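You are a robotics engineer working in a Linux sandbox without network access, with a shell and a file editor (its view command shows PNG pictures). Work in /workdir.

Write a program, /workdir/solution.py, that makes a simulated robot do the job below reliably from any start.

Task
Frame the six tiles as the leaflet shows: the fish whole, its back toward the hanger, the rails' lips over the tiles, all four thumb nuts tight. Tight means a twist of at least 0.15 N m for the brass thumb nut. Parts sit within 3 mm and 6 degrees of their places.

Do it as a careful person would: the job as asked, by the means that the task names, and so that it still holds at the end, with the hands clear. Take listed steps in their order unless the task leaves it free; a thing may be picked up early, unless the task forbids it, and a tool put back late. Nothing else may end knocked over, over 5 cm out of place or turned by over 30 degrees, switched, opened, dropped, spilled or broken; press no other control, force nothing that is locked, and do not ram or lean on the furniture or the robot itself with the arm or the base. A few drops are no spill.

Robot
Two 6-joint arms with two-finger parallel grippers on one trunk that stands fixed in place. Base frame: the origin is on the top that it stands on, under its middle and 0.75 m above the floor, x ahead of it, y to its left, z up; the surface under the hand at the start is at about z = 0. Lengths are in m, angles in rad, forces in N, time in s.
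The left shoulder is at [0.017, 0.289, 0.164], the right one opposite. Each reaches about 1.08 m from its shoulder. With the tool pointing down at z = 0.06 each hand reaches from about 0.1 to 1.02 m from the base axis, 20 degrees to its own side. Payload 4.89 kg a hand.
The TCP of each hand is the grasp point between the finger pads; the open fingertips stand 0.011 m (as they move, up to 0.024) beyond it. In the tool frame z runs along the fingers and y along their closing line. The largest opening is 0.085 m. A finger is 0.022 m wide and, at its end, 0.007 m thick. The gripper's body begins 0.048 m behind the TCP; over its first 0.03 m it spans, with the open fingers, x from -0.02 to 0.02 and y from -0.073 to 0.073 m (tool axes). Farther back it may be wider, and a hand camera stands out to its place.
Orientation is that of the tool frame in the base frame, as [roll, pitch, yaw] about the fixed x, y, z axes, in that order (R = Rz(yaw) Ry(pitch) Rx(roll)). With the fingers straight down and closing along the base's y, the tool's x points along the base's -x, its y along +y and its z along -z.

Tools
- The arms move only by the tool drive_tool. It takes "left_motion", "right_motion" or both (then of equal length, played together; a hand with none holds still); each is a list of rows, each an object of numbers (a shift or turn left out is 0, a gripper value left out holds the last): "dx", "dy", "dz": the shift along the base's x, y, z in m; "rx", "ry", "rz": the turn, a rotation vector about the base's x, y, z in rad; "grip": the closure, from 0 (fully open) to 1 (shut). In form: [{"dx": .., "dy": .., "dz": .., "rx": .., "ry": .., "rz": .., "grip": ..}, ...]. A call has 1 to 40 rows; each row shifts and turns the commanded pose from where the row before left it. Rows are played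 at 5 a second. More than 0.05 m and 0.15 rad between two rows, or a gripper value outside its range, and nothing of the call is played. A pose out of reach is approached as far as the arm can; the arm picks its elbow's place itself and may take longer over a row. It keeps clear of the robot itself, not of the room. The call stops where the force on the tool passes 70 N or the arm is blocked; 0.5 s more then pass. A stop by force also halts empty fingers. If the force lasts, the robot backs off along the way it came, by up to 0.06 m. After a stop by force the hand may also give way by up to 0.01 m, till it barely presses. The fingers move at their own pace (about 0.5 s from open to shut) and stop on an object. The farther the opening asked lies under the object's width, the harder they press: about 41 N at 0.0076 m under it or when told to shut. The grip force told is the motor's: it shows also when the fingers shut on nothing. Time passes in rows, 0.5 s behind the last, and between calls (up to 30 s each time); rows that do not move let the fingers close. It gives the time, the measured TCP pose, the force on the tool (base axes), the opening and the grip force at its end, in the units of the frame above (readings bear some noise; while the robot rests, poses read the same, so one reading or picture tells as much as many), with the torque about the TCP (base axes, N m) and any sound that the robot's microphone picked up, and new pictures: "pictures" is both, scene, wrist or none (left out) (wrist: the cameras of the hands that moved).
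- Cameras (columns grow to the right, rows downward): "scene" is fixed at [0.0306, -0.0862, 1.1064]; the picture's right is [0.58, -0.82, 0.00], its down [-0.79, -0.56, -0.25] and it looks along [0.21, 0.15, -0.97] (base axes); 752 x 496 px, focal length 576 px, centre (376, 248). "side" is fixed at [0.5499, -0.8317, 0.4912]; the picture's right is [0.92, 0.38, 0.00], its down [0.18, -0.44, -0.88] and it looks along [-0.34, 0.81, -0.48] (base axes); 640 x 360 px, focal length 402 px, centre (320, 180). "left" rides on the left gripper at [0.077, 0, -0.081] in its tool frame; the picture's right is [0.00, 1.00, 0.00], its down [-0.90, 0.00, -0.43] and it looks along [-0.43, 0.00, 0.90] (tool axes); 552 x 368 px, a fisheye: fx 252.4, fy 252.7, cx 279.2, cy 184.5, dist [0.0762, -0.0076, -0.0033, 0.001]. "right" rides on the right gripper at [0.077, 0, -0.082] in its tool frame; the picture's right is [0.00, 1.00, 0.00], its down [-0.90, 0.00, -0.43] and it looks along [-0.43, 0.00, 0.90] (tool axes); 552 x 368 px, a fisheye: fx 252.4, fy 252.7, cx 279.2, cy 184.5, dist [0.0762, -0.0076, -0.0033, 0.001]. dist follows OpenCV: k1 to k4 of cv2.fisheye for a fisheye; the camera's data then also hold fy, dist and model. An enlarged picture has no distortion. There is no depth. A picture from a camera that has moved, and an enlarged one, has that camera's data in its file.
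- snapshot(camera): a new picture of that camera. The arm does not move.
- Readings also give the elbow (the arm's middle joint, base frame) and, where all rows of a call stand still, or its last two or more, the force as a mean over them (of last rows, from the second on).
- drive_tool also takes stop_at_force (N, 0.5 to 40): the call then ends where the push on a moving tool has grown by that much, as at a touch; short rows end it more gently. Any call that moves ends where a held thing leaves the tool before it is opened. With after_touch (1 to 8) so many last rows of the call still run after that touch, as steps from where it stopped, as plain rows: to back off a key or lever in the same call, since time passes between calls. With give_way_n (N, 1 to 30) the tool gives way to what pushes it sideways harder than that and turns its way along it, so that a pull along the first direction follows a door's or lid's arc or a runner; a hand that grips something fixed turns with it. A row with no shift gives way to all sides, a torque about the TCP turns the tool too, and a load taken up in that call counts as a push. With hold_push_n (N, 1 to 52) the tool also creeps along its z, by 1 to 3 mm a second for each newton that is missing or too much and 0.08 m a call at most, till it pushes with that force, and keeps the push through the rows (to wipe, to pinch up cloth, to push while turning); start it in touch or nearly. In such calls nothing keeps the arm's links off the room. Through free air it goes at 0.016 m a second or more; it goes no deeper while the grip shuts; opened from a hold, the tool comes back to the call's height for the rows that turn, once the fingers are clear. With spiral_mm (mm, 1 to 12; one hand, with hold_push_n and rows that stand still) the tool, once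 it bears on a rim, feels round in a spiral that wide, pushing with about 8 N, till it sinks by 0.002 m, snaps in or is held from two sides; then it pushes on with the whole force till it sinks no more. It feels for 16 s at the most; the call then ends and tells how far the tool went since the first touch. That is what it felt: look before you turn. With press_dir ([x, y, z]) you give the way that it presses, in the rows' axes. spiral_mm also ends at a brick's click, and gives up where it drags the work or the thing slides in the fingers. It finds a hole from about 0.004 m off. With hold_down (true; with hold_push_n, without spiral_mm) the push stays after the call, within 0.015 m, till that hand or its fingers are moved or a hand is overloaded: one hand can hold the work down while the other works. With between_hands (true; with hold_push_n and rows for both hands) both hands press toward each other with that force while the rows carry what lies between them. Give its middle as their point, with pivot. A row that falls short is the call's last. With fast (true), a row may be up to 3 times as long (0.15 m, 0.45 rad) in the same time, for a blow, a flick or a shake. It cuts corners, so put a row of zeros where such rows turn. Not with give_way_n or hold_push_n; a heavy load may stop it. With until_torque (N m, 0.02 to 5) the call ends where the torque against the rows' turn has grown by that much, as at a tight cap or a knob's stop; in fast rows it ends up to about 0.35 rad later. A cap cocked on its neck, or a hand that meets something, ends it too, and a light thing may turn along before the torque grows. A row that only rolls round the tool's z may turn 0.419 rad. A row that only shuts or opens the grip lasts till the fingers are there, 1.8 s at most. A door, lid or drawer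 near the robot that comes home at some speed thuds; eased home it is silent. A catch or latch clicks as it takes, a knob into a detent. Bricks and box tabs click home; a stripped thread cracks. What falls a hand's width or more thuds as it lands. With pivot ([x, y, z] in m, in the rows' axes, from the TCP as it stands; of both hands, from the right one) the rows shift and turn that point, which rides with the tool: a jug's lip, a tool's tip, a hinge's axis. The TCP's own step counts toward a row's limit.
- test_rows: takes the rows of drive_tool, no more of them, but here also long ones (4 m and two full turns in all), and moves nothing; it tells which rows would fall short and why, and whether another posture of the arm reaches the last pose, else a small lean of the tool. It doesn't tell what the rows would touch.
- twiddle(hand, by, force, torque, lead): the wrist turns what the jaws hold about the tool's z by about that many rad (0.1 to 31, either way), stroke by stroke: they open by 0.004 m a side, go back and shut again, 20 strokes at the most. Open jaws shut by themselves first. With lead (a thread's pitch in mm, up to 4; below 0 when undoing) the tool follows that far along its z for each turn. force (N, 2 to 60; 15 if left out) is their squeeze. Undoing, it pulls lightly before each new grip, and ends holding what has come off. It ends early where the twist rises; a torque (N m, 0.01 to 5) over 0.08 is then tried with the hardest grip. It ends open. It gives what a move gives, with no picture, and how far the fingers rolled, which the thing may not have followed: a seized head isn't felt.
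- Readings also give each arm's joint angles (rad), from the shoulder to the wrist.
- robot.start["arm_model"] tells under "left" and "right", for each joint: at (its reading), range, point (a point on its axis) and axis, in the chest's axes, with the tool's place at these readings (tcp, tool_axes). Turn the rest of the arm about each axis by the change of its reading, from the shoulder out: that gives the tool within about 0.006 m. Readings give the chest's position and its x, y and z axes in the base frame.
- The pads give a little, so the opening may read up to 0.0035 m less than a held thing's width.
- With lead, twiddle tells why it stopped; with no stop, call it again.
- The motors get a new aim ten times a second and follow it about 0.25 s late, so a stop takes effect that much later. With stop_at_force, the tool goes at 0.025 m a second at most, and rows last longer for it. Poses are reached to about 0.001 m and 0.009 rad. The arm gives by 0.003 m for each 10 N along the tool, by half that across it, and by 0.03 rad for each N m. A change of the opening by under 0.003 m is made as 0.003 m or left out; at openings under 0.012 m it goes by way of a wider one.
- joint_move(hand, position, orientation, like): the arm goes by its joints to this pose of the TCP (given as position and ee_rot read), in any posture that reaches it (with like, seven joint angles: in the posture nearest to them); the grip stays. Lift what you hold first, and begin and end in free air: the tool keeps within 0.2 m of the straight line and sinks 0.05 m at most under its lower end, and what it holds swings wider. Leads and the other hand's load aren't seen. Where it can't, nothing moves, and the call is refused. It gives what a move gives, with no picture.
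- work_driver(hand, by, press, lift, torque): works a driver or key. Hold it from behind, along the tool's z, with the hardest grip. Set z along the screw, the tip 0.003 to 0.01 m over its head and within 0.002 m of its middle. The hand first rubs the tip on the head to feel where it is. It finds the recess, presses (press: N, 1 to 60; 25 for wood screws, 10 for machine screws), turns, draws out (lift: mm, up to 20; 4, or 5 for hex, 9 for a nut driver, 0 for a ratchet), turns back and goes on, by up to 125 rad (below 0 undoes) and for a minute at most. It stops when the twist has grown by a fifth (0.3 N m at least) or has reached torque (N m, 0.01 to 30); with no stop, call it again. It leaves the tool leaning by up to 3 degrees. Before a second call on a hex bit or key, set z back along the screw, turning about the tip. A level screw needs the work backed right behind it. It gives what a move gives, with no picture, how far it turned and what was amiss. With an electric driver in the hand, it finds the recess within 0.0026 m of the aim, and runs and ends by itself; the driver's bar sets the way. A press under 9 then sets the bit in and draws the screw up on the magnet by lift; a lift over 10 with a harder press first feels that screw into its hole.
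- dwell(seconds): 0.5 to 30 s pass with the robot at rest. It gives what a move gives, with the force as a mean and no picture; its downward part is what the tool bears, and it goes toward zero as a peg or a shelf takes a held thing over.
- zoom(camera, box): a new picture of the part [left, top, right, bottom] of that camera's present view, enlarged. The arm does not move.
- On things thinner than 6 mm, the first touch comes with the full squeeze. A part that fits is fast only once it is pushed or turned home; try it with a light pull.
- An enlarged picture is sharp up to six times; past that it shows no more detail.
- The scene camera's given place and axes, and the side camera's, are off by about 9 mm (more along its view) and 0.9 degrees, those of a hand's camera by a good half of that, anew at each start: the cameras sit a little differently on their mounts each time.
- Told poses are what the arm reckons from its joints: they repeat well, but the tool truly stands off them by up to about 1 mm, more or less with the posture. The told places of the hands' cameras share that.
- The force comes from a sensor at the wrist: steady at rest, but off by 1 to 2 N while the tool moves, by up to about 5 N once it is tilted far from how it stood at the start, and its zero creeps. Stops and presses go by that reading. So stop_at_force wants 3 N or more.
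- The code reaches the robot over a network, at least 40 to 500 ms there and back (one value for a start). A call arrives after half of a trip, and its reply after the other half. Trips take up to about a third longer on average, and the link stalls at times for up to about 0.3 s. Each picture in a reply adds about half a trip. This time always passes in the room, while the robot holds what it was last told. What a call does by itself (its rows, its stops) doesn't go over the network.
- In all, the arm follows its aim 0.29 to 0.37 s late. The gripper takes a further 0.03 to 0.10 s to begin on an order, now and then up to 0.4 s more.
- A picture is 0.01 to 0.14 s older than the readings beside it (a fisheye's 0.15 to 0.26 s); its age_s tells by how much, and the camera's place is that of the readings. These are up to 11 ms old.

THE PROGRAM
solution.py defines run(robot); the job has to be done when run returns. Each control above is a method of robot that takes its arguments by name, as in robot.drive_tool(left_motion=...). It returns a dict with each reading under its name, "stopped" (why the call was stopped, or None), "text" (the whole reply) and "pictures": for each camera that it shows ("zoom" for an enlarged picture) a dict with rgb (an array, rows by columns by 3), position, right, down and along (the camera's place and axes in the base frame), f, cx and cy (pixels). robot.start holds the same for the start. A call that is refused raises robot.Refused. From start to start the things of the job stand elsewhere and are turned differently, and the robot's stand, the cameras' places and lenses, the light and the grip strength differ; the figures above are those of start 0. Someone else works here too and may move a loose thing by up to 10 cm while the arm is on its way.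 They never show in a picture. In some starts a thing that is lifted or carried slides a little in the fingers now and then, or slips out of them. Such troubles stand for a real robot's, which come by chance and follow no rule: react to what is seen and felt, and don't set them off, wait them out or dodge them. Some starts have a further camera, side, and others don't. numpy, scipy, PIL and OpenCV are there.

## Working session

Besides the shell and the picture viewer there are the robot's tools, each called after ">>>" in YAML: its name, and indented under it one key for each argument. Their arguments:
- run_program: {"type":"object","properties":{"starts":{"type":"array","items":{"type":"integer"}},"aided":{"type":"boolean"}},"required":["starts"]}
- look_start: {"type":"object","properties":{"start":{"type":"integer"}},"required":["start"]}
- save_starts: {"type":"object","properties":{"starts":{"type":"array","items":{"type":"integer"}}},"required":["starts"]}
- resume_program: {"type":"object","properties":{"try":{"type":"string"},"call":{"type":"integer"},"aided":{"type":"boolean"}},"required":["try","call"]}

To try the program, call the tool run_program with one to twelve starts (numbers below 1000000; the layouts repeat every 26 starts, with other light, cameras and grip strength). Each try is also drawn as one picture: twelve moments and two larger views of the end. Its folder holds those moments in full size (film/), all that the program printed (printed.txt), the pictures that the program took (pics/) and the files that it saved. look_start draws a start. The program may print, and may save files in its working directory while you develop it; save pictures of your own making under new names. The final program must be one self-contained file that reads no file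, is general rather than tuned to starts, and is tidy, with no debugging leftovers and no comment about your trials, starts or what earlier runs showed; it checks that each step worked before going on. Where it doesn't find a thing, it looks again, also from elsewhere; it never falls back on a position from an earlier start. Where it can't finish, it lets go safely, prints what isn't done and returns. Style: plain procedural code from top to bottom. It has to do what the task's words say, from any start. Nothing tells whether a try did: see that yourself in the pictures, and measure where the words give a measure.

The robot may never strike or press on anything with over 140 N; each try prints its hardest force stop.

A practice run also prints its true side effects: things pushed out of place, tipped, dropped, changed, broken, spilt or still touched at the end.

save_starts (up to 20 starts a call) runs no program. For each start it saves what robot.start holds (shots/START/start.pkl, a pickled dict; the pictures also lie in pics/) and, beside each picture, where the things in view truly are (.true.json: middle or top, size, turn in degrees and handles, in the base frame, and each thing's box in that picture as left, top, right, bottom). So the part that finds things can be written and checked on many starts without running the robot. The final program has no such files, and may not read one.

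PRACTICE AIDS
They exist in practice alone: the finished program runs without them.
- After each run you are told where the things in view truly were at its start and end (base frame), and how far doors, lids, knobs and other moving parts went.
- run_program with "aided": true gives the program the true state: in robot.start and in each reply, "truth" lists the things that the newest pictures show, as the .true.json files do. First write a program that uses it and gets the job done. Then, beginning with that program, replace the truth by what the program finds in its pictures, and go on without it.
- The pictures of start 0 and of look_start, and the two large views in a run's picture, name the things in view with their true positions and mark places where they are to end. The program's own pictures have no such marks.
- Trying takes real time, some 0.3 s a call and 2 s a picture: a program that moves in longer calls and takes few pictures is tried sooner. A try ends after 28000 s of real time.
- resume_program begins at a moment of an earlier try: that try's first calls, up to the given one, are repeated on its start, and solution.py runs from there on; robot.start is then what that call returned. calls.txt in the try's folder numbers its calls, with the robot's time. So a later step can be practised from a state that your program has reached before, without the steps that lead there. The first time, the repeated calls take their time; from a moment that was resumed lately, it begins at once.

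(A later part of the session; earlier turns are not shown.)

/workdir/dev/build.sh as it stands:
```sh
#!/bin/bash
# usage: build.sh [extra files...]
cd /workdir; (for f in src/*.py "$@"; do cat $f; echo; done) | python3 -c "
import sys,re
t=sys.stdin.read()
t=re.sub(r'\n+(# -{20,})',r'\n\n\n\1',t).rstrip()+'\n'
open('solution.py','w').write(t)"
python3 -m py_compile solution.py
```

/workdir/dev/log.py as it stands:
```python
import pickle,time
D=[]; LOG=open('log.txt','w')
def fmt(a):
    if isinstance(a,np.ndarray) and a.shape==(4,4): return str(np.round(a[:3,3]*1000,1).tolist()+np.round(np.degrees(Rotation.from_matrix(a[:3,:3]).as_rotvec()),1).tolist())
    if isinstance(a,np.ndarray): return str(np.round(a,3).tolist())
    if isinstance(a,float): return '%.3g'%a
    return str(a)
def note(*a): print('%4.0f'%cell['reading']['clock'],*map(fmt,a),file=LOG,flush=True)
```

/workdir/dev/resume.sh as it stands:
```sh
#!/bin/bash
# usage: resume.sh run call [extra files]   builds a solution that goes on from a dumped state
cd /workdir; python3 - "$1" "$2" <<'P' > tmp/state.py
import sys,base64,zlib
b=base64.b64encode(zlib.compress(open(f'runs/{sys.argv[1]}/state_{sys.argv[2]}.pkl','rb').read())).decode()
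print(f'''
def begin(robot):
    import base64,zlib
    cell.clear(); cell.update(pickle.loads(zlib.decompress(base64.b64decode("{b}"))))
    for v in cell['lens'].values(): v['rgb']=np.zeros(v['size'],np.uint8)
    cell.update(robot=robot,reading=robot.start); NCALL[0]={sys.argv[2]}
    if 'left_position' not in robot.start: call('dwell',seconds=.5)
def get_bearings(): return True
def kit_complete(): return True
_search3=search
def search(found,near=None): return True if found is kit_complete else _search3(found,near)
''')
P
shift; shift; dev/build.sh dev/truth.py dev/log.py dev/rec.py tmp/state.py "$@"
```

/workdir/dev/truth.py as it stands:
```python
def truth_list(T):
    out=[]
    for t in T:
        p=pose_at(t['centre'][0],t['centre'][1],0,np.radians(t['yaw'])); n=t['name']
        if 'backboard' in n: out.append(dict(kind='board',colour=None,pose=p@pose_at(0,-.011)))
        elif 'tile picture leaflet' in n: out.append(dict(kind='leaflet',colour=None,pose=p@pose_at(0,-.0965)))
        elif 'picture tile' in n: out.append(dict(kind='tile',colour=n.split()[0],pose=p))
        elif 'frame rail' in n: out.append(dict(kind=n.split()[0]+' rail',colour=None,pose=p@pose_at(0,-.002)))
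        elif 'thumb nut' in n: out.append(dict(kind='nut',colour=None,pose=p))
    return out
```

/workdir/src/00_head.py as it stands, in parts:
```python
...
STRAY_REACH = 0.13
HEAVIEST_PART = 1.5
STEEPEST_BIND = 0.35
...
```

```bash
cd /workdir; cut -c1-190 runs/038_start32/log.txt
```

```text
 569 STATE 376 short rail at the tail real 1
 569 plan detour left [0.314, 0.12, 0.051, -3.24, -0.0, 0.206] [0.32, 0.178, 0.03, -3.237, -0.0, 0.0] 1 None
 586 close on left [-0.231, -0.394, -0.263, 2.411, 2.0, -0.011] 0.026 38.7
 589 weight 0.9 [0.05, -0.01, 0.01] [-0.0, -0.004, 0.004, 0.001, -0.014, -0.204]
 593 weight 0.8 [0.07, 0.0, 0.03] [-0.0, -0.004, 0.004, 0.001, -0.014, -0.204]
 601 set down [320.4, 179.7, -0.1, -0.3, 0.5, 174.6] True -0.995
 603 STATE 394 pink tile real 16
 608 board [-0.2, -0.1, -0.3, 0.0, 0.1, 0.1] 0.855 0.961 [-0.031, -0.006, 0.003]
 608 slot pink tile [-0.1, -0.7, -0.1, -0.1, -0.2, 0.0] 0.866
 608 STATE 398 blue tile real 18
 612 board [-0.1, -0.1, 0.1, -0.1, -0.1, 0.1] 0.829 0.807 [-0.018, -0.081, 0.062]
 612 slot blue tile [-1.3, -0.5, 0.3, -0.3, 0.6, -0.1] 0.646
 618 nudge [-1.0, 0.0] 1.36 0.563
 623 board [0.0, -0.1, -0.1, -0.0, -0.1, 0.0] 0.879 0.83 [-0.095, -0.041, 0.018]
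 623 slot blue tile [0.3, -0.6, -0.1, -0.6, 1.0, -0.2] 0.77
```

```bash
cd /workdir; sed -i 's/HEAVIEST_PART = 1.5/HEAVIEST_PART = 1.7/' src/00_head.py; dev/resume.sh 036_start28 1028
```

```text
(no output)
```

>>> resume_program:
  try: "036_start28"
  call: 1028
  aided: true

```text
start 28: the program ran to its end; ended at 2018 s after 181 calls; force stops 0; side effects: none; picture: runs/039_start28/film.png
truly, at the start (base frame, m): picture backboard middle [0.234, -0.012, 0.019], turned -178.0 degrees; blue picture tile middle [0.268, 0.237, 0.005], turned -103.0 degrees; pink picture tile middle [0.178, 0.163, 0.005], turned 42.0 degrees; yellow picture tile middle [0.1, 0.265, 0.005], turned -66.0 degrees; green picture tile middle [0.448, 0.271, 0.005], turned -13.0 degrees; purple picture tile middle [0.337, 0.163, 0.005], turned -85.0 degrees; orange picture tile middle [0.257, 0.327, 0.005], turned -172.0 degrees; short frame rail middle [0.075, -0.219, 0.008], turned 168.0 degrees; long frame rail middle [0.454, 0.047, 0.008], turned -67.0 degrees; short frame rail middle [0.375, -0.298, 0.008], turned 178.0 degrees; long frame rail middle [0.411, -0.194, 0.008], turned -17.0 degrees; brass thumb nut middle [0.288, -0.374, 0.007], turned -95.0 degrees; brass thumb nut middle [0.192, -0.167, 0.007], turned -110.0 degrees; brass thumb nut middle [0.374, -0.1, 0.007], turned -146.0 degrees; brass thumb nut middle [0.373, -0.422, 0.007], turned 84.0 degrees; tile picture leaflet middle [0.619, -0.03, 0.133], turned -90.0 degrees
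truly, at the end (base frame, m): picture backboard middle [0.269, -0.026, 0.019], turned -171.0 degrees; blue picture tile middle [0.321, -0.033, 0.019], turned -172.0 degrees; pink picture tile middle [0.271, -0.041, 0.019], turned -171.0 degrees; yellow picture tile middle [0.221, -0.049, 0.019], turned -171.0 degrees; green picture tile middle [0.313, 0.017, 0.019], turned -171.0 degrees; purple picture tile middle [0.264, 0.009, 0.019], turned -171.0 degrees; orange picture tile middle [0.213, 0.002, 0.019], turned -171.0 degrees; short frame rail middle [0.183, -0.029, 0.022], turned -81.0 degrees; long frame rail middle [0.276, -0.075, 0.021], turned 9.0 degrees; short frame rail middle [0.352, -0.003, 0.022], turned 99.0 degrees; long frame rail middle [0.258, 0.044, 0.021], turned -171.0 degrees; brass thumb nut middle [0.172, 0.033, 0.036], turned -91.0 degrees; brass thumb nut middle [0.19, -0.089, 0.036], turned -124.0 degrees; brass thumb nut middle [0.363, -0.063, 0.036], turned -125.0 degrees; brass thumb nut middle [0.344, 0.059, 0.036], turned 29.0 degrees; steel spindle middle [0.233, 0.639, 0.041], turned 90.0 degrees
The frame is finished.
```

```bash
cd /workdir; cut -c1-190 runs/039_start28/log.txt
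```

```text
1619 STATE 1028 thumb nut 1 real 440
1622 board [-2.0, -0.2, 0.3, 0.0, 0.2, -0.1] 0.877 0.353 [0.014, -0.309, 0.157]
1660 examine nut None [317.4, 31.5, 34.4, -169.4, -17.9, 8.9] [318.1, 30.7, 41.5, -37.4, 173.7, 28.1] 0.828
1660 STATE 1049 thumb nut 1 real 457
1660 plan handover right [0.309, 0.044, 0.052, 1.986, 0.866, -0.163] [0.333, 0.125, 0.025, 0.381, 0.873, 0.0] 0.693 None
1682 close on right [0.81, 0.78, 1.146, -5.15, -4.058, -9.236] 0.0231 38.7
1686 weight 1 [-0.38, 0.03, -0.6] [-0.001, 0.005, -0.0, 0.144, 0.301, 0.168]
1689 weight 0.9 [-0.36, 0.02, -0.55] [-0.001, 0.005, -0.0, 0.144, 0.301, 0.168]
1709 load [-0.3, 0.0, 1.5, 0.0, -0.2, -0.0] 0.875
1716 close on left [0.329, 1.098, 0.74, -3.93, -1.684, 0.003] 0.0237 39.6
1716 handed over True [-0.1, -1.3, -1.3] [-0.12, -0.07, -0.12]
1734 set down [319.8, 119.4, -0.6, 0.1, 0.2, 101.5] True -0.635
1736 STATE 1080 thumb nut 1 real 487
1736 plan thumb nut 2 left [0.32, 0.119, 0.029, 0.375, -0.0, 0.0] [0.348, 0.057, 0.058, 0.493, -0.0, 0.0] 1 2.44
1740 confirm nut None 0.973 [-1.0, 1.6, 0.1, 0.0, 0.0, -0.0]
1748 close on left [0.369, 0.899, -0.104, -1.546, -3.0, -3.593] 0.0231 38.7
1752 load [-0.2, -0.8, 0.2, -0.1, 0.7, 0.0] 0.872
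1752 board [1.9, -0.1, 0.7, -0.4, 0.2, 0.2] 0.82 0.416 [0.133, -0.12, -0.088]
1752 stud fit [-0.5, -0.3, -0.0, 0.0, -0.0, -0.0] 1
1756 touch 0 4 8.36
1759 touch 0 0 6.06
1860 run down 38.4 True [0.2, 0.1, -5.8, 11.0, -2.0, 1.0]
1864 tight [0.19, 0.13, 0.13, 0.25] 0.03
1867 board [0.6, -0.1, 0.5, -0.2, 0.0, 0.2] 0.875 0.268 [0.081, -0.065, -0.041]
1867 slot thumb nut 2 [-0.3, 0.0, -1.1, -0.0, -1.1, 0.0] 0.804
1867 STATE 1143 thumb nut 1 real 558
1867 plan thumb nut 3 left [0.29, -0.375, 0.029, 0.349, -0.0, 0.0] [0.173, 0.031, 0.058, 0.5, -0.0, 0.0] 1 2.44
1880 confirm nut None 0.972 [-1.9, -0.5, -0.0, -0.0, -0.0, 0.0]
1886 close on left [-0.263, -0.366, 0.096, -0.473, 0.0, 1.593] 0.024 38.6
1893 load [0.8, -0.7, -0.1, -0.1, 0.3, 0.0] 0.888
1893 board [-0.0, -0.4, -0.2, 0.1, 0.2, 0.0] 0.879 0.811 [0.002, -0.668, 0.1]
1893 stud fit [0.3, 0.1, 0.0, 0.0, -0.0, 0.0] 1
1899 touch 0 4 7.62
1903 touch 0 0 5.52
2002 run down 37.9 True [0.0, 0.1, -6.2, 12.0, -2.0, 5.0]
2006 tight [0.19, 0.15, 0.15, 0.28] 0.01
2009 board [1.3, -0.2, 0.8, 0.0, 0.4, 0.4] 0.982 1 [-0.064, -0.0, 0.007]
2009 slot thumb nut 3 [-0.3, -0.6, -0.2, -0.1, -0.8, -0.0] 0.718
```

```bash
cd /workdir; dev/build.sh dev/truth.py dev/log.py dev/rec.py; df -h /workdir | tail -1; du -sh runs
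```

```text
/dev/vda        252G  6.8G   75G   9% /
5.2G	runs
```

>>> run_program:
  starts: [27,40,41,42,43,44,45,46,47,48,49,50]

```text
start 27: the program ran to its end; ended at 1176 s after 655 calls; force stops 0; side effects: none; picture: runs/040_start27/film.png
truly, at the start (base frame, m): picture backboard middle [0.301, 0.058, 0.019], turned -90.0 degrees; blue picture tile middle [0.279, 0.28, 0.005], turned 92.0 degrees; pink picture tile middle [0.277, 0.4, 0.005], turned 23.0 degrees; yellow picture tile middle [0.272, 0.508, 0.005], turned 177.0 degrees; green picture tile middle [0.162, 0.26, 0.005], turned -5.0 degrees; purple picture tile middle [0.301, 0.208, 0.005], turned 91.0 degrees; orange picture tile middle [0.366, 0.307, 0.005], turned -48.0 degrees; short frame rail middle [0.318, -0.113, 0.008], turned 162.0 degrees; long frame rail middle [0.459, 0.15, 0.008], turned -91.0 degrees; short frame rail middle [0.406, -0.268, 0.008], turned 107.0 degrees; long frame rail middle [0.433, -0.08, 0.008], turned 90.0 degrees; brass thumb nut middle [0.245, -0.209, 0.007], turned -4.0 degrees; brass thumb nut middle [0.13, -0.164, 0.007], turned 30.0 degrees; brass thumb nut middle [0.49, -0.002, 0.007], turned 49.0 degrees; brass thumb nut middle [0.185, -0.172, 0.007], turned 21.0 degrees; tile picture leaflet middle [0.628, 0.09, 0.133], turned -89.0 degrees
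truly, at the end (base frame, m): picture backboard middle [0.303, 0.055, 0.019], turned -92.0 degrees; blue picture tile middle [0.319, 0.105, 0.019], turned -92.0 degrees; pink picture tile middle [0.318, 0.055, 0.019], turned -92.0 degrees; yellow picture tile middle [0.317, 0.004, 0.019], turned -91.0 degrees; green picture tile middle [0.268, 0.107, 0.019], turned -91.0 degrees; purple picture tile middle [0.267, 0.055, 0.019], turned -92.0 degrees; orange picture tile middle [0.266, 0.005, 0.019], turned -92.0 degrees; short frame rail middle [0.294, 0.141, 0.022], turned 178.0 degrees; long frame rail middle [0.232, 0.057, 0.021], turned -92.0 degrees; short frame rail middle [0.29, -0.031, 0.022], turned -2.0 degrees; long frame rail middle [0.352, 0.053, 0.021], turned 89.0 degrees; brass thumb nut middle [0.233, 0.144, 0.036], turned -12.0 degrees; brass thumb nut middle [0.356, 0.141, 0.036], turned 22.0 degrees; brass thumb nut middle [0.351, -0.034, 0.036], turned 12.0 degrees; brass thumb nut middle [0.228, -0.031, 0.036], turned -16.0 degrees; plaster mould leaflet middle [0.409, -0.82, 0.133], turned -90.0 degrees
The frame is finished.

start 40: the program ran to its end; ended at 1323 s after 697 calls; force stops 0; side effects: none; picture: runs/040_start40/film.png
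truly, at the start (base frame, m): picture backboard middle [0.309, -0.028, 0.019], turned -91.0 degrees; blue picture tile middle [0.073, 0.174, 0.005], turned 156.0 degrees; pink picture tile middle [0.456, -0.091, 0.005], turned 15.0 degrees; yellow picture tile middle [0.195, 0.289, 0.005], turned 129.0 degrees; green picture tile middle [0.176, 0.151, 0.005], turned 139.0 degrees; purple picture tile middle [0.346, 0.161, 0.005], turned -58.0 degrees; orange picture tile middle [0.163, 0.048, 0.005], turned 19.0 degrees; short frame rail middle [0.202, -0.18, 0.008], turned -1.0 degrees; long frame rail middle [0.446, 0.183, 0.008], turned 89.0 degrees; short frame rail middle [0.226, -0.286, 0.008], turned -172.0 degrees; long frame rail middle [0.449, -0.259, 0.008], turned -115.0 degrees; brass thumb nut middle [0.152, -0.029, 0.007], turned 21.0 degrees; brass thumb nut middle [0.29, -0.403, 0.007], turned 76.0 degrees; brass thumb nut middle [0.216, -0.472, 0.007], turned 39.0 degrees; brass thumb nut middle [0.086, -0.051, 0.007], turned 138.0 degrees; tile picture leaflet middle [0.62, -0.034, 0.133], turned -89.0 degrees
truly, at the end (base frame, m): picture backboard middle [0.31, -0.023, 0.019], turned -90.0 degrees; blue picture tile middle [0.325, 0.027, 0.019], turned -91.0 degrees; pink picture tile middle [0.324, -0.024, 0.019], turned -91.0 degrees; yellow picture tile middle [0.324, -0.074, 0.019], turned -90.0 degrees; green picture tile middle [0.274, 0.028, 0.019], turned -90.0 degrees; purple picture tile middle [0.274, -0.023, 0.019], turned -90.0 degrees; orange picture tile middle [0.273, -0.074, 0.019], turned -90.0 degrees; short frame rail middle [0.298, -0.109, 0.022], turned 0.0 degrees; long frame rail middle [0.358, -0.024, 0.021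], turned 90.0 degrees; short frame rail middle [0.299, 0.063, 0.022], turned 180.0 degrees; long frame rail middle [0.238, -0.023, 0.021], turned -90.0 degrees; brass thumb nut middle [0.237, -0.11, 0.036], turned 61.0 degrees; brass thumb nut middle [0.36, -0.111, 0.036], turned 46.0 degrees; brass thumb nut middle [0.361, 0.064, 0.036], turned 94.0 degrees; brass thumb nut middle [0.237, 0.064, 0.036], turned 154.0 degrees; steel spindle middle [0.233, 0.639, 0.041], turned 90.0 degrees
The frame is finished.

start 41: the program ran to its end; ended at 1197 s after 643 calls; force stops 0; side effects: none; picture: runs/040_start41/film.png
truly, at the start (base frame, m): picture backboard middle [0.3, -0.03, 0.019], turned -92.0 degrees; blue picture tile middle [0.365, 0.272, 0.005], turned 14.0 degrees; pink picture tile middle [0.114, -0.046, 0.005], turned 92.0 degrees; yellow picture tile middle [0.087, 0.073, 0.005], turned 119.0 degrees; green picture tile middle [0.347, 0.352, 0.005], turned 39.0 degrees; purple picture tile middle [0.225, 0.289, 0.005], turned -32.0 degrees; orange picture tile middle [0.258, 0.181, 0.005], turned 103.0 degrees; short frame rail middle [0.482, -0.098, 0.008], turned -96.0 degrees; long frame rail middle [0.453, 0.123, 0.008], turned -108.0 degrees; short frame rail middle [0.142, -0.19, 0.008], turned -13.0 degrees; long frame rail middle [0.383, -0.258, 0.008], turned 65.0 degrees; brass thumb nut middle [0.543, -0.292, 0.007], turned -62.0 degrees; brass thumb nut middle [0.287, -0.264, 0.007], turned 41.0 degrees; brass thumb nut middle [0.164, -0.286, 0.007], turned 12.0 degrees; brass thumb nut middle [0.174, -0.112, 0.007], turned -68.0 degrees; tile picture leaflet middle [0.628, -0.026, 0.133], turned -89.0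 degrees
truly, at the end (base frame, m): picture backboard middle [0.301, -0.032, 0.019], turned -93.0 degrees; blue picture tile middle [0.317, 0.02, 0.019], turned -93.0 degrees; pink picture tile middle [0.315, -0.032, 0.019], turned -93.0 degrees; yellow picture tile middle [0.312, -0.084, 0.019], turned -93.0 degrees; green picture tile middle [0.265, 0.021, 0.019], turned -93.0 degrees; purple picture tile middle [0.265, -0.031, 0.019], turned -93.0 degrees; orange picture tile middle [0.262, -0.081, 0.019], turned -93.0 degrees; short frame rail middle [0.294, 0.054, 0.022], turned 177.0 degrees; long frame rail middle [0.229, -0.028, 0.021], turned -93.0 degrees; short frame rail middle [0.286, -0.116, 0.022], turned -3.0 degrees; long frame rail middle [0.35, -0.034, 0.021], turned 87.0 degrees; brass thumb nut middle [0.355, 0.053, 0.036], turned -70.0 degrees; brass thumb nut middle [0.347, -0.121, 0.036], turned 7.0 degrees; brass thumb nut middle [0.232, 0.059, 0.036], turned 4.0 degrees; brass thumb nut middle [0.224, -0.115, 0.036], turned -105.0 degrees; brass ball ring middle [0.223, 0.713, 0.027], turned -90.0 degrees
The frame is finished.

start 42: the program ran to its end; ended at 1299 s after 672 calls; force stops 0; side effects: none; picture: runs/040_start42/film.png
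truly, at the start (base frame, m): picture backboard middle [0.355, 0.051, 0.019], turned 93.0 degrees; blue picture tile middle [0.333, 0.447, 0.005], turned 51.0 degrees; pink picture tile middle [0.109, -0.023, 0.005], turned -4.0 degrees; yellow picture tile middle [0.321, 0.361, 0.005], turned -114.0 degrees; green picture tile middle [0.18, 0.418, 0.005], turned 151.0 degrees; purple picture tile middle [0.176, 0.229, 0.005], turned 71.0 degrees; orange picture tile middle [0.506, 0.358, 0.005], turned -35.0 degrees; short frame rail middle [0.331, -0.082, 0.008], turned -2.0 degrees; long frame rail middle [0.387, 0.269, 0.008], turned -16.0 degrees; short frame rail middle [0.16, -0.192, 0.008], turned -12.0 degrees; long frame rail middle [0.394, -0.253, 0.008], turned 71.0 degrees; brass thumb nut middle [0.18, -0.291, 0.007], turned 95.0 degrees; brass thumb nut middle [0.311, -0.143, 0.007], turned -11.0 degrees; brass thumb nut middle [0.182, -0.02, 0.007], turned -96.0 degrees; brass thumb nut middle [0.233, -0.402, 0.007], turned 51.0 degrees; tile picture leaflet middle [0.611, 0.069, 0.133], turned -89.0 degrees
truly, at the end (base frame, m): picture backboard middle [0.351, 0.049, 0.019], turned 94.0 degrees; blue picture tile middle [0.339, -0.004, 0.019], turned 94.0 degrees; pink picture tile middle [0.336, 0.047, 0.019], turned 94.0 degrees; yellow picture tile middle [0.332, 0.098, 0.019], turned 95.0 degrees; green picture tile middle [0.39, 0.0, 0.019], turned 94.0 degrees; purple picture tile middle [0.387, 0.051, 0.019], turned 94.0 degrees; orange picture tile middle [0.383, 0.102, 0.019], turned 94.0 degrees; short frame rail middle [0.369, -0.036, 0.022], turned 4.0 degrees; long frame rail middle [0.302, 0.044, 0.021], turned -86.0 degrees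; short frame rail middle [0.355, 0.134, 0.022], turned -175.0 degrees; long frame rail middle [0.421, 0.054, 0.021], turned 94.0 degrees; brass thumb nut middle [0.293, 0.132, 0.036], turned 73.0 degrees; brass thumb nut middle [0.307, -0.042, 0.036], turned -39.0 degrees; brass thumb nut middle [0.43, -0.033, 0.036], turned -141.0 degrees; brass thumb nut middle [0.417, 0.141, 0.036], turned 27.0 degrees; plaster mould leaflet middle [0.409, -0.82, 0.133], turned -90.0 degrees
The frame is finished.

start 43: the program ran to its end; ended at 1220 s after 614 calls; force stops 0; side effects: none; picture: runs/040_start43/film.png
truly, at the start (base frame, m): picture backboard middle [0.312, -0.015, 0.019], turned -88.0 degrees; blue picture tile middle [0.342, 0.17, 0.005], turned -92.0 degrees; pink picture tile middle [0.126, 0.069, 0.005], turned -173.0 degrees; yellow picture tile middle [0.146, 0.169, 0.005], turned 41.0 degrees; green picture tile middle [0.446, 0.327, 0.005], turned -80.0 degrees; purple picture tile middle [0.34, 0.32, 0.005], turned -154.0 degrees; orange picture tile middle [0.048, 0.163, 0.005], turned -34.0 degrees; short frame rail middle [0.115, -0.095, 0.008], turned -23.0 degrees; long frame rail middle [0.474, 0.119, 0.008], turned -88.0 degrees; short frame rail middle [0.257, -0.26, 0.008], turned 177.0 degrees; long frame rail middle [0.432, -0.193, 0.008], turned 91.0 degrees; brass thumb nut middle [0.333, -0.182, 0.007], turned -151.0 degrees; brass thumb nut middle [0.118, -0.27, 0.007], turned 179.0 degrees; brass thumb nut middle [0.469, -0.449, 0.007], turned 45.0 degrees; brass thumb nut middle [0.48, -0.208, 0.007], turned -73.0 degrees; unfired bud vase middle [0.58, -0.51, 0.038], turned -90.0 degrees
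truly, at the end (base frame, m): picture backboard middle [0.313, -0.015, 0.019], turned -88.0 degrees; blue picture tile middle [0.326, 0.036, 0.019], turned -88.0 degrees; pink picture tile middle [0.327, -0.015, 0.019], turned -88.0 degrees; yellow picture tile middle [0.329, -0.066, 0.019], turned -88.0 degrees; green picture tile middle [0.275, 0.034, 0.019], turned -88.0 degrees; purple picture tile middle [0.275, -0.017, 0.019], turned -88.0 degrees; orange picture tile middle [0.279, -0.067, 0.019], turned -88.0 degrees; short frame rail middle [0.305, -0.102, 0.022], turned 2.0 degrees; long frame rail middle [0.242, -0.017, 0.021], turned -88.0 degrees; short frame rail middle [0.3, 0.07, 0.022], turned -178.0 degrees; long frame rail middle [0.362, -0.014, 0.021], turned 92.0 degrees; brass thumb nut middle [0.367, -0.101, 0.036], turned 175.0 degrees; brass thumb nut middle [0.237, 0.069, 0.036], turned 156.0 degrees; brass thumb nut middle [0.36, 0.074, 0.036], turned 59.0 degrees; brass thumb nut middle [0.243, -0.105, 0.036], turned -85.0 degrees; steel spindle middle [0.233, 0.639, 0.041], turned 90.0 degrees
The frame is finished.

start 44: the program ran to its end; ended at 1369 s after 670 calls; force stops 0; side effects: none; picture: runs/040_start44/film.png
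truly, at the start (base frame, m): picture backboard middle [0.277, 0.025, 0.019], turned -87.0 degrees; blue picture tile middle [0.413, 0.161, 0.005], turned 78.0 degrees; pink picture tile middle [0.135, -0.045, 0.005], turned -131.0 degrees; yellow picture tile middle [0.134, 0.107, 0.005], turned 35.0 degrees; green picture tile middle [0.488, 0.249, 0.005], turned 121.0 degrees; purple picture tile middle [0.083, 0.246, 0.005], turned 52.0 degrees; orange picture tile middle [0.315, 0.18, 0.005], turned 31.0 degrees; short frame rail middle [0.1, -0.279, 0.008], turned 140.0 degrees; long frame rail middle [0.33, 0.42, 0.008], turned -124.0 degrees; short frame rail middle [0.379, -0.353, 0.008], turned -30.0 degrees; long frame rail middle [0.365, -0.158, 0.008], turned 35.0 degrees; brass thumb nut middle [0.198, -0.429, 0.007], turned 101.0 degrees; brass thumb nut middle [0.176, -0.18, 0.007], turned -171.0 degrees; brass thumb nut middle [0.093, -0.131, 0.007], turned -33.0 degrees; brass thumb nut middle [0.226, -0.113, 0.007], turned -62.0 degrees; unfired bud vase middle [0.53, -0.46, 0.038], turned -90.0 degrees
truly, at the end (base frame, m): picture backboard middle [0.278, 0.03, 0.019], turned -87.0 degrees; blue picture tile middle [0.29, 0.081, 0.019], turned -87.0 degrees; pink picture tile middle [0.292, 0.031, 0.019], turned -87.0 degrees; yellow picture tile middle [0.295, -0.02, 0.019], turned -87.0 degrees; green picture tile middle [0.239, 0.079, 0.019], turned -87.0 degrees; purple picture tile middle [0.242, 0.028, 0.019], turned -87.0 degrees; orange picture tile middle [0.244, -0.022, 0.019], turned -87.0 degrees; short frame rail middle [0.263, 0.115, 0.022], turned -177.0 degrees; long frame rail middle [0.207, 0.027, 0.021], turned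 -87.0 degrees; short frame rail middle [0.271, -0.056, 0.022], turned 3.0 degrees; long frame rail middle [0.327, 0.032, 0.021], turned 93.0 degrees; brass thumb nut middle [0.325, 0.119, 0.036], turned 153.0 degrees; brass thumb nut middle [0.332, -0.055, 0.036], turned 142.0 degrees; brass thumb nut middle [0.201, 0.114, 0.036], turned -59.0 degrees; brass thumb nut middle [0.209, -0.06, 0.036], turned -114.0 degrees; plaster mould leaflet middle [0.359, -0.87, 0.133], turned -90.0 degrees
The frame is finished.

start 45: the program ran to its end; ended at 1584 s after 745 calls; force stops 0; side effects: none; picture: runs/040_start45/film.png
truly, at the start (base frame, m): picture backboard middle [0.253, 0.022, 0.019], turned -86.0 degrees; blue picture tile middle [0.352, 0.368, 0.005], turned 141.0 degrees; pink picture tile middle [0.383, 0.05, 0.005], turned 89.0 degrees; yellow picture tile middle [0.173, 0.263, 0.005], turned -132.0 degrees; green picture tile middle [0.081, 0.252, 0.005], turned 170.0 degrees; purple picture tile middle [0.235, 0.392, 0.005], turned -6.0 degrees; orange picture tile middle [0.334, 0.194, 0.005], turned 61.0 degrees; short frame rail middle [0.159, -0.24, 0.008], turned 12.0 degrees; long frame rail middle [0.413, 0.192, 0.008], turned -94.0 degrees; short frame rail middle [0.197, -0.322, 0.008], turned -169.0 degrees; long frame rail middle [0.405, -0.127, 0.008], turned 76.0 degrees; brass thumb nut middle [0.476, -0.245, 0.007], turned 116.0 degrees; brass thumb nut middle [0.092, 0.006, 0.007], turned -8.0 degrees; brass thumb nut middle [0.02, -0.192, 0.007], turned 40.0 degrees; brass thumb nut middle [0.129, -0.08, 0.007], turned -146.0 degrees; tile picture leaflet middle [0.572, 0.03, 0.133], turned -92.0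 degrees
truly, at the end (base frame, m): picture backboard middle [0.252, 0.02, 0.019], turned -86.0 degrees; blue picture tile middle [0.263, 0.072, 0.019], turned -87.0 degrees; pink picture tile middle [0.266, 0.022, 0.019], turned -86.0 degrees; yellow picture tile middle [0.271, -0.03, 0.019], turned -86.0 degrees; green picture tile middle [0.213, 0.068, 0.019], turned -86.0 degrees; purple picture tile middle [0.216, 0.018, 0.019], turned -86.0 degrees; orange picture tile middle [0.251, 0.078, 0.029], turned -50.0 degrees; short frame rail middle [0.159, -0.24, 0.008], turned 12.0 degrees; long frame rail middle [0.413, 0.192, 0.008], turned -94.0 degrees; short frame rail middle [0.197, -0.322, 0.008], turned -169.0 degrees; long frame rail middle [0.405, -0.127, 0.008], turned 76.0 degrees; brass thumb nut middle [0.476, -0.245, 0.007], turned 116.0 degrees; brass thumb nut middle [0.092, 0.006, 0.007], turned -8.0 degrees; brass thumb nut middle [0.02, -0.192, 0.007], turned 40.0 degrees; brass thumb nut middle [0.129, -0.08, 0.007], turned -146.0 degrees; tile picture leaflet middle [0.572, 0.03, 0.133], turned -92.0 degrees
gave up

start 46: the program ran to its end; ended at 1583 s after 820 calls; force stops 0; side effects: none; picture: runs/040_start46/film.png
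truly, at the start (base frame, m): picture backboard middle [0.316, -0.03, 0.019], turned -90.0 degrees; blue picture tile middle [0.465, -0.027, 0.005], turned -150.0 degrees; pink picture tile middle [0.137, -0.084, 0.005], turned 145.0 degrees; yellow picture tile middle [0.259, 0.174, 0.005], turned 54.0 degrees; green picture tile middle [0.305, 0.265, 0.005], turned 46.0 degrees; purple picture tile middle [0.171, 0.067, 0.005], turned 57.0 degrees; orange picture tile middle [0.354, 0.176, 0.005], turned -31.0 degrees; short frame rail middle [0.338, -0.253, 0.008], turned 80.0 degrees; long frame rail middle [0.445, 0.188, 0.008], turned -94.0 degrees; short frame rail middle [0.101, -0.274, 0.008], turned -30.0 degrees; long frame rail middle [0.433, -0.18, 0.008], turned 90.0 degrees; brass thumb nut middle [0.31, -0.385, 0.007], turned 121.0 degrees; brass thumb nut middle [0.496, -0.324, 0.007], turned -20.0 degrees; brass thumb nut middle [0.458, -0.436, 0.007], turned 151.0 degrees; brass thumb nut middle [0.36, -0.373, 0.007], turned 163.0 degrees; tile picture leaflet middle [0.616, -0.057, 0.133], turned -88.0 degrees
truly, at the end (base frame, m): picture backboard middle [0.318, -0.029, 0.019], turned -90.0 degrees; blue picture tile middle [0.332, 0.022, 0.019], turned -90.0 degrees; pink picture tile middle [0.333, -0.028, 0.019], turned -90.0 degrees; yellow picture tile middle [0.333, -0.079, 0.019], turned -90.0 degrees; green picture tile middle [0.282, 0.022, 0.019], turned -90.0 degrees; purple picture tile middle [0.282, -0.029, 0.019], turned -90.0 degrees; orange picture tile middle [0.283, -0.08, 0.019], turned -90.0 degrees; short frame rail middle [0.308, -0.115, 0.022], turned 0.0 degrees; long frame rail middle [0.247, -0.03, 0.021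], turned -90.0 degrees; short frame rail middle [0.307, 0.056, 0.022], turned -180.0 degrees; long frame rail middle [0.368, -0.029, 0.021], turned 90.0 degrees; brass thumb nut middle [0.245, 0.058, 0.036], turned 90.0 degrees; brass thumb nut middle [0.246, -0.117, 0.036], turned 4.0 degrees; brass thumb nut middle [0.368, 0.059, 0.036], turned 157.0 degrees; brass thumb nut middle [0.37, -0.116, 0.036], turned 133.0 degrees; small turntable leaflet middle [0.429, 0.86, 0.133], turned -90.0 degrees
The frame is finished.

start 47: the program ran to its end; ended at 1200 s after 689 calls; force stops 0; side effects: none; picture: runs/040_start47/film.png
truly, at the start (base frame, m): picture backboard middle [0.343, 0.028, 0.019], turned -173.0 degrees; blue picture tile middle [0.093, 0.152, 0.005], turned -95.0 degrees; pink picture tile middle [0.206, 0.258, 0.005], turned 160.0 degrees; yellow picture tile middle [0.295, 0.314, 0.005], turned -152.0 degrees; green picture tile middle [0.545, 0.23, 0.005], turned 169.0 degrees; purple picture tile middle [0.294, 0.395, 0.005], turned 128.0 degrees; orange picture tile middle [0.358, 0.218, 0.005], turned -13.0 degrees; short frame rail middle [0.231, -0.173, 0.008], turned -159.0 degrees; long frame rail middle [0.484, 0.027, 0.008], turned -89.0 degrees; short frame rail middle [0.059, -0.198, 0.008], turned 10.0 degrees; long frame rail middle [0.399, -0.183, 0.008], turned 76.0 degrees; brass thumb nut middle [0.286, -0.316, 0.007], turned -108.0 degrees; brass thumb nut middle [0.352, -0.344, 0.007], turned -131.0 degrees; brass thumb nut middle [0.281, -0.439, 0.007], turned 6.0 degrees; brass thumb nut middle [0.425, -0.348, 0.007], turned -107.0 degrees; tile picture leaflet middle [0.619, -0.03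, 0.133], turned -90.0 degrees
truly, at the end (base frame, m): picture backboard middle [0.346, 0.029, 0.019], turned -174.0 degrees; blue picture tile middle [0.399, 0.019, 0.019], turned -174.0 degrees; pink picture tile middle [0.348, 0.014, 0.019], turned -174.0 degrees; yellow picture tile middle [0.297, 0.008, 0.019], turned -174.0 degrees; green picture tile middle [0.394, 0.071, 0.019], turned -173.0 degrees; purple picture tile middle [0.342, 0.065, 0.019], turned -174.0 degrees; orange picture tile middle [0.292, 0.059, 0.019], turned -174.0 degrees; short frame rail middle [0.261, 0.031, 0.022], turned -84.0 degrees; long frame rail middle [0.352, -0.019, 0.021], turned 6.0 degrees; short frame rail middle [0.43, 0.049, 0.022], turned 97.0 degrees; long frame rail middle [0.339, 0.099, 0.021], turned -174.0 degrees; brass thumb nut middle [0.251, 0.092, 0.036], turned -147.0 degrees; brass thumb nut middle [0.265, -0.031, 0.036], turned -149.0 degrees; brass thumb nut middle [0.424, 0.111, 0.036], turned -4.0 degrees; brass thumb nut middle [0.438, -0.011, 0.036], turned -119.0 degrees; steel spindle middle [0.233, 0.639, 0.041], turned 90.0 degrees
The frame is finished.

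start 48: the program ran to its end; ended at 1140 s after 688 calls; force stops 0; side effects: none; picture: runs/040_start48/film.png
truly, at the start (base frame, m): picture backboard middle [0.352, -0.1, 0.019], turned -80.0 degrees; blue picture tile middle [0.406, 0.206, 0.005], turned 42.0 degrees; pink picture tile middle [0.361, 0.318, 0.005], turned 160.0 degrees; yellow picture tile middle [0.261, 0.271, 0.005], turned 179.0 degrees; green picture tile middle [0.114, 0.022, 0.005], turned 176.0 degrees; purple picture tile middle [0.123, 0.166, 0.005], turned 75.0 degrees; orange picture tile middle [0.204, -0.026, 0.005], turned -175.0 degrees; short frame rail middle [0.19, -0.237, 0.008], turned -113.0 degrees; long frame rail middle [0.384, 0.097, 0.008], turned 27.0 degrees; short frame rail middle [0.29, -0.483, 0.008], turned -176.0 degrees; long frame rail middle [0.4, -0.315, 0.008], turned -4.0 degrees; brass thumb nut middle [0.148, -0.129, 0.007], turned -66.0 degrees; brass thumb nut middle [0.494, -0.243, 0.007], turned -141.0 degrees; brass thumb nut middle [0.42, -0.436, 0.007], turned -97.0 degrees; brass thumb nut middle [0.431, -0.247, 0.007], turned -90.0 degrees; tile picture leaflet middle [0.625, -0.053, 0.133], turned -91.0 degrees
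truly, at the end (base frame, m): picture backboard middle [0.349, -0.1, 0.019], turned -79.0 degrees; blue picture tile middle [0.353, -0.047, 0.019], turned -79.0 degrees; pink picture tile middle [0.363, -0.097, 0.019], turned -79.0 degrees; yellow picture tile middle [0.373, -0.147, 0.019], turned -79.0 degrees; green picture tile middle [0.302, -0.057, 0.019], turned -79.0 degrees; purple picture tile middle [0.313, -0.107, 0.019], turned -79.0 degrees; orange picture tile middle [0.322, -0.157, 0.019], turned -79.0 degrees; short frame rail middle [0.322, -0.018, 0.022], turned -169.0 degrees; long frame rail middle [0.397, -0.09, 0.021], turned 101.0 degrees; short frame rail middle [0.355, -0.185, 0.022], turned 11.0 degrees; long frame rail middle [0.279, -0.114, 0.021], turned -79.0 degrees; brass thumb nut middle [0.294, -0.199, 0.036], turned -108.0 degrees; brass thumb nut middle [0.382, -0.004, 0.036], turned -139.0 degrees; brass thumb nut middle [0.261, -0.028, 0.036], turned -99.0 degrees; brass thumb nut middle [0.416, -0.176, 0.036], turned -111.0 degrees; small turntable leaflet middle [0.429, 0.81, 0.133], turned -90.0 degrees
The frame is finished.

start 49: the program ran to its end; ended at 1175 s after 649 calls; force stops 0; side effects: none; picture: runs/040_start49/film.png
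truly, at the start (base frame, m): picture backboard middle [0.185, 0.038, 0.019], turned -65.0 degrees; blue picture tile middle [0.462, 0.224, 0.005], turned -134.0 degrees; pink picture tile middle [0.272, 0.233, 0.005], turned -10.0 degrees; yellow picture tile middle [0.159, 0.353, 0.005], turned -10.0 degrees; green picture tile middle [0.331, 0.334, 0.005], turned -124.0 degrees; purple picture tile middle [0.573, 0.264, 0.005], turned 99.0 degrees; orange picture tile middle [0.186, 0.251, 0.005], turned -108.0 degrees; short frame rail middle [0.308, -0.237, 0.008], turned -79.0 degrees; long frame rail middle [0.406, 0.089, 0.008], turned -128.0 degrees; short frame rail middle [0.237, -0.425, 0.008], turned 22.0 degrees; long frame rail middle [0.444, -0.17, 0.008], turned -109.0 degrees; brass thumb nut middle [0.259, -0.12, 0.007], turned 119.0 degrees; brass thumb nut middle [0.425, -0.349, 0.007], turned 1.0 degrees; brass thumb nut middle [0.355, -0.09, 0.007], turned -171.0 degrees; brass thumb nut middle [0.126, -0.226, 0.007], turned -91.0 degrees; unfired bud vase middle [0.58, -0.46, 0.038], turned -90.0 degrees
truly, at the end (base frame, m): picture backboard middle [0.228, 0.023, 0.019], turned -63.0 degrees; blue picture tile middle [0.218, 0.075, 0.019], turned -63.0 degrees; pink picture tile middle [0.242, 0.03, 0.019], turned -63.0 degrees; yellow picture tile middle [0.265, -0.016, 0.019], turned -63.0 degrees; green picture tile middle [0.172, 0.051, 0.019], turned -63.0 degrees; purple picture tile middle [0.196, 0.007, 0.019], turned -63.0 degrees; orange picture tile middle [0.219, -0.039, 0.019], turned -63.0 degrees; short frame rail middle [0.258, -0.058, 0.022], turned 28.0 degrees; long frame rail middle [0.271, 0.045, 0.021],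 turned 117.0 degrees; short frame rail middle [0.179, 0.094, 0.022], turned -153.0 degrees; long frame rail middle [0.165, -0.01, 0.022], turned -62.0 degrees; brass thumb nut middle [0.203, -0.088, 0.036], turned 75.0 degrees; brass thumb nut middle [0.438, -0.376, 0.012], turned -27.0 degrees; brass thumb nut middle [0.313, -0.031, 0.036], turned 144.0 degrees; brass thumb nut middle [0.232, 0.124, 0.036], turned -92.0 degrees; unfired bud vase middle [0.58, -0.46, 0.038], turned -90.0 degrees
gave up

start 50: the program ran to its end; ended at 1472 s after 824 calls; force stops 1, the hardest at 70 N; side effects: none; picture: runs/040_start50/film.png
truly, at the start (base frame, m): picture backboard middle [0.239, 0.061, 0.019], turned 160.0 degrees; blue picture tile middle [0.215, 0.528, 0.005], turned -154.0 degrees; pink picture tile middle [0.243, 0.431, 0.005], turned 82.0 degrees; yellow picture tile middle [0.41, 0.308, 0.005], turned -21.0 degrees; green picture tile middle [0.333, 0.27, 0.005], turned -105.0 degrees; purple picture tile middle [0.228, 0.304, 0.005], turned 139.0 degrees; orange picture tile middle [0.327, 0.493, 0.005], turned -157.0 degrees; short frame rail middle [0.293, -0.08, 0.008], turned 1.0 degrees; long frame rail middle [0.443, -0.064, 0.008], turned -90.0 degrees; short frame rail middle [0.368, -0.296, 0.008], turned 83.0 degrees; long frame rail middle [0.187, -0.282, 0.008], turned -87.0 degrees; brass thumb nut middle [0.236, -0.372, 0.007], turned -100.0 degrees; brass thumb nut middle [0.296, -0.135, 0.007], turned 87.0 degrees; brass thumb nut middle [0.316, -0.214, 0.007], turned -9.0 degrees; brass thumb nut middle [0.375, -0.171, 0.007], turned 176.0 degrees; tile picture leaflet middle [0.585, 0.045, 0.133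], turned -86.0 degrees
truly, at the end (base frame, m): picture backboard middle [0.239, 0.062, 0.019], turned 160.0 degrees; blue picture tile middle [0.282, 0.032, 0.019], turned 160.0 degrees; pink picture tile middle [0.234, 0.048, 0.019], turned 160.0 degrees; yellow picture tile middle [0.186, 0.066, 0.019], turned 160.0 degrees; green picture tile middle [0.298, 0.079, 0.019], turned 160.0 degrees; purple picture tile middle [0.251, 0.096, 0.019], turned 160.0 degrees; orange picture tile middle [0.203, 0.113, 0.019], turned 160.0 degrees; short frame rail middle [0.323, 0.044, 0.022], turned 70.0 degrees; long frame rail middle [0.222, 0.016, 0.021], turned -20.0 degrees; short frame rail middle [0.162, 0.101, 0.022], turned -110.0 degrees; long frame rail middle [0.262, 0.13, 0.021], turned 160.0 degrees; brass thumb nut middle [0.181, 0.16, 0.036], turned -117.0 degrees; brass thumb nut middle [0.304, -0.015, 0.036], turned 44.0 degrees; brass thumb nut middle [0.345, 0.102, 0.036], turned -48.0 degrees; brass thumb nut middle [0.14, 0.044, 0.036], turned 158.0 degrees; plaster mould leaflet middle [0.409, -0.82, 0.133], turned -90.0 degrees
The frame is finished.
```

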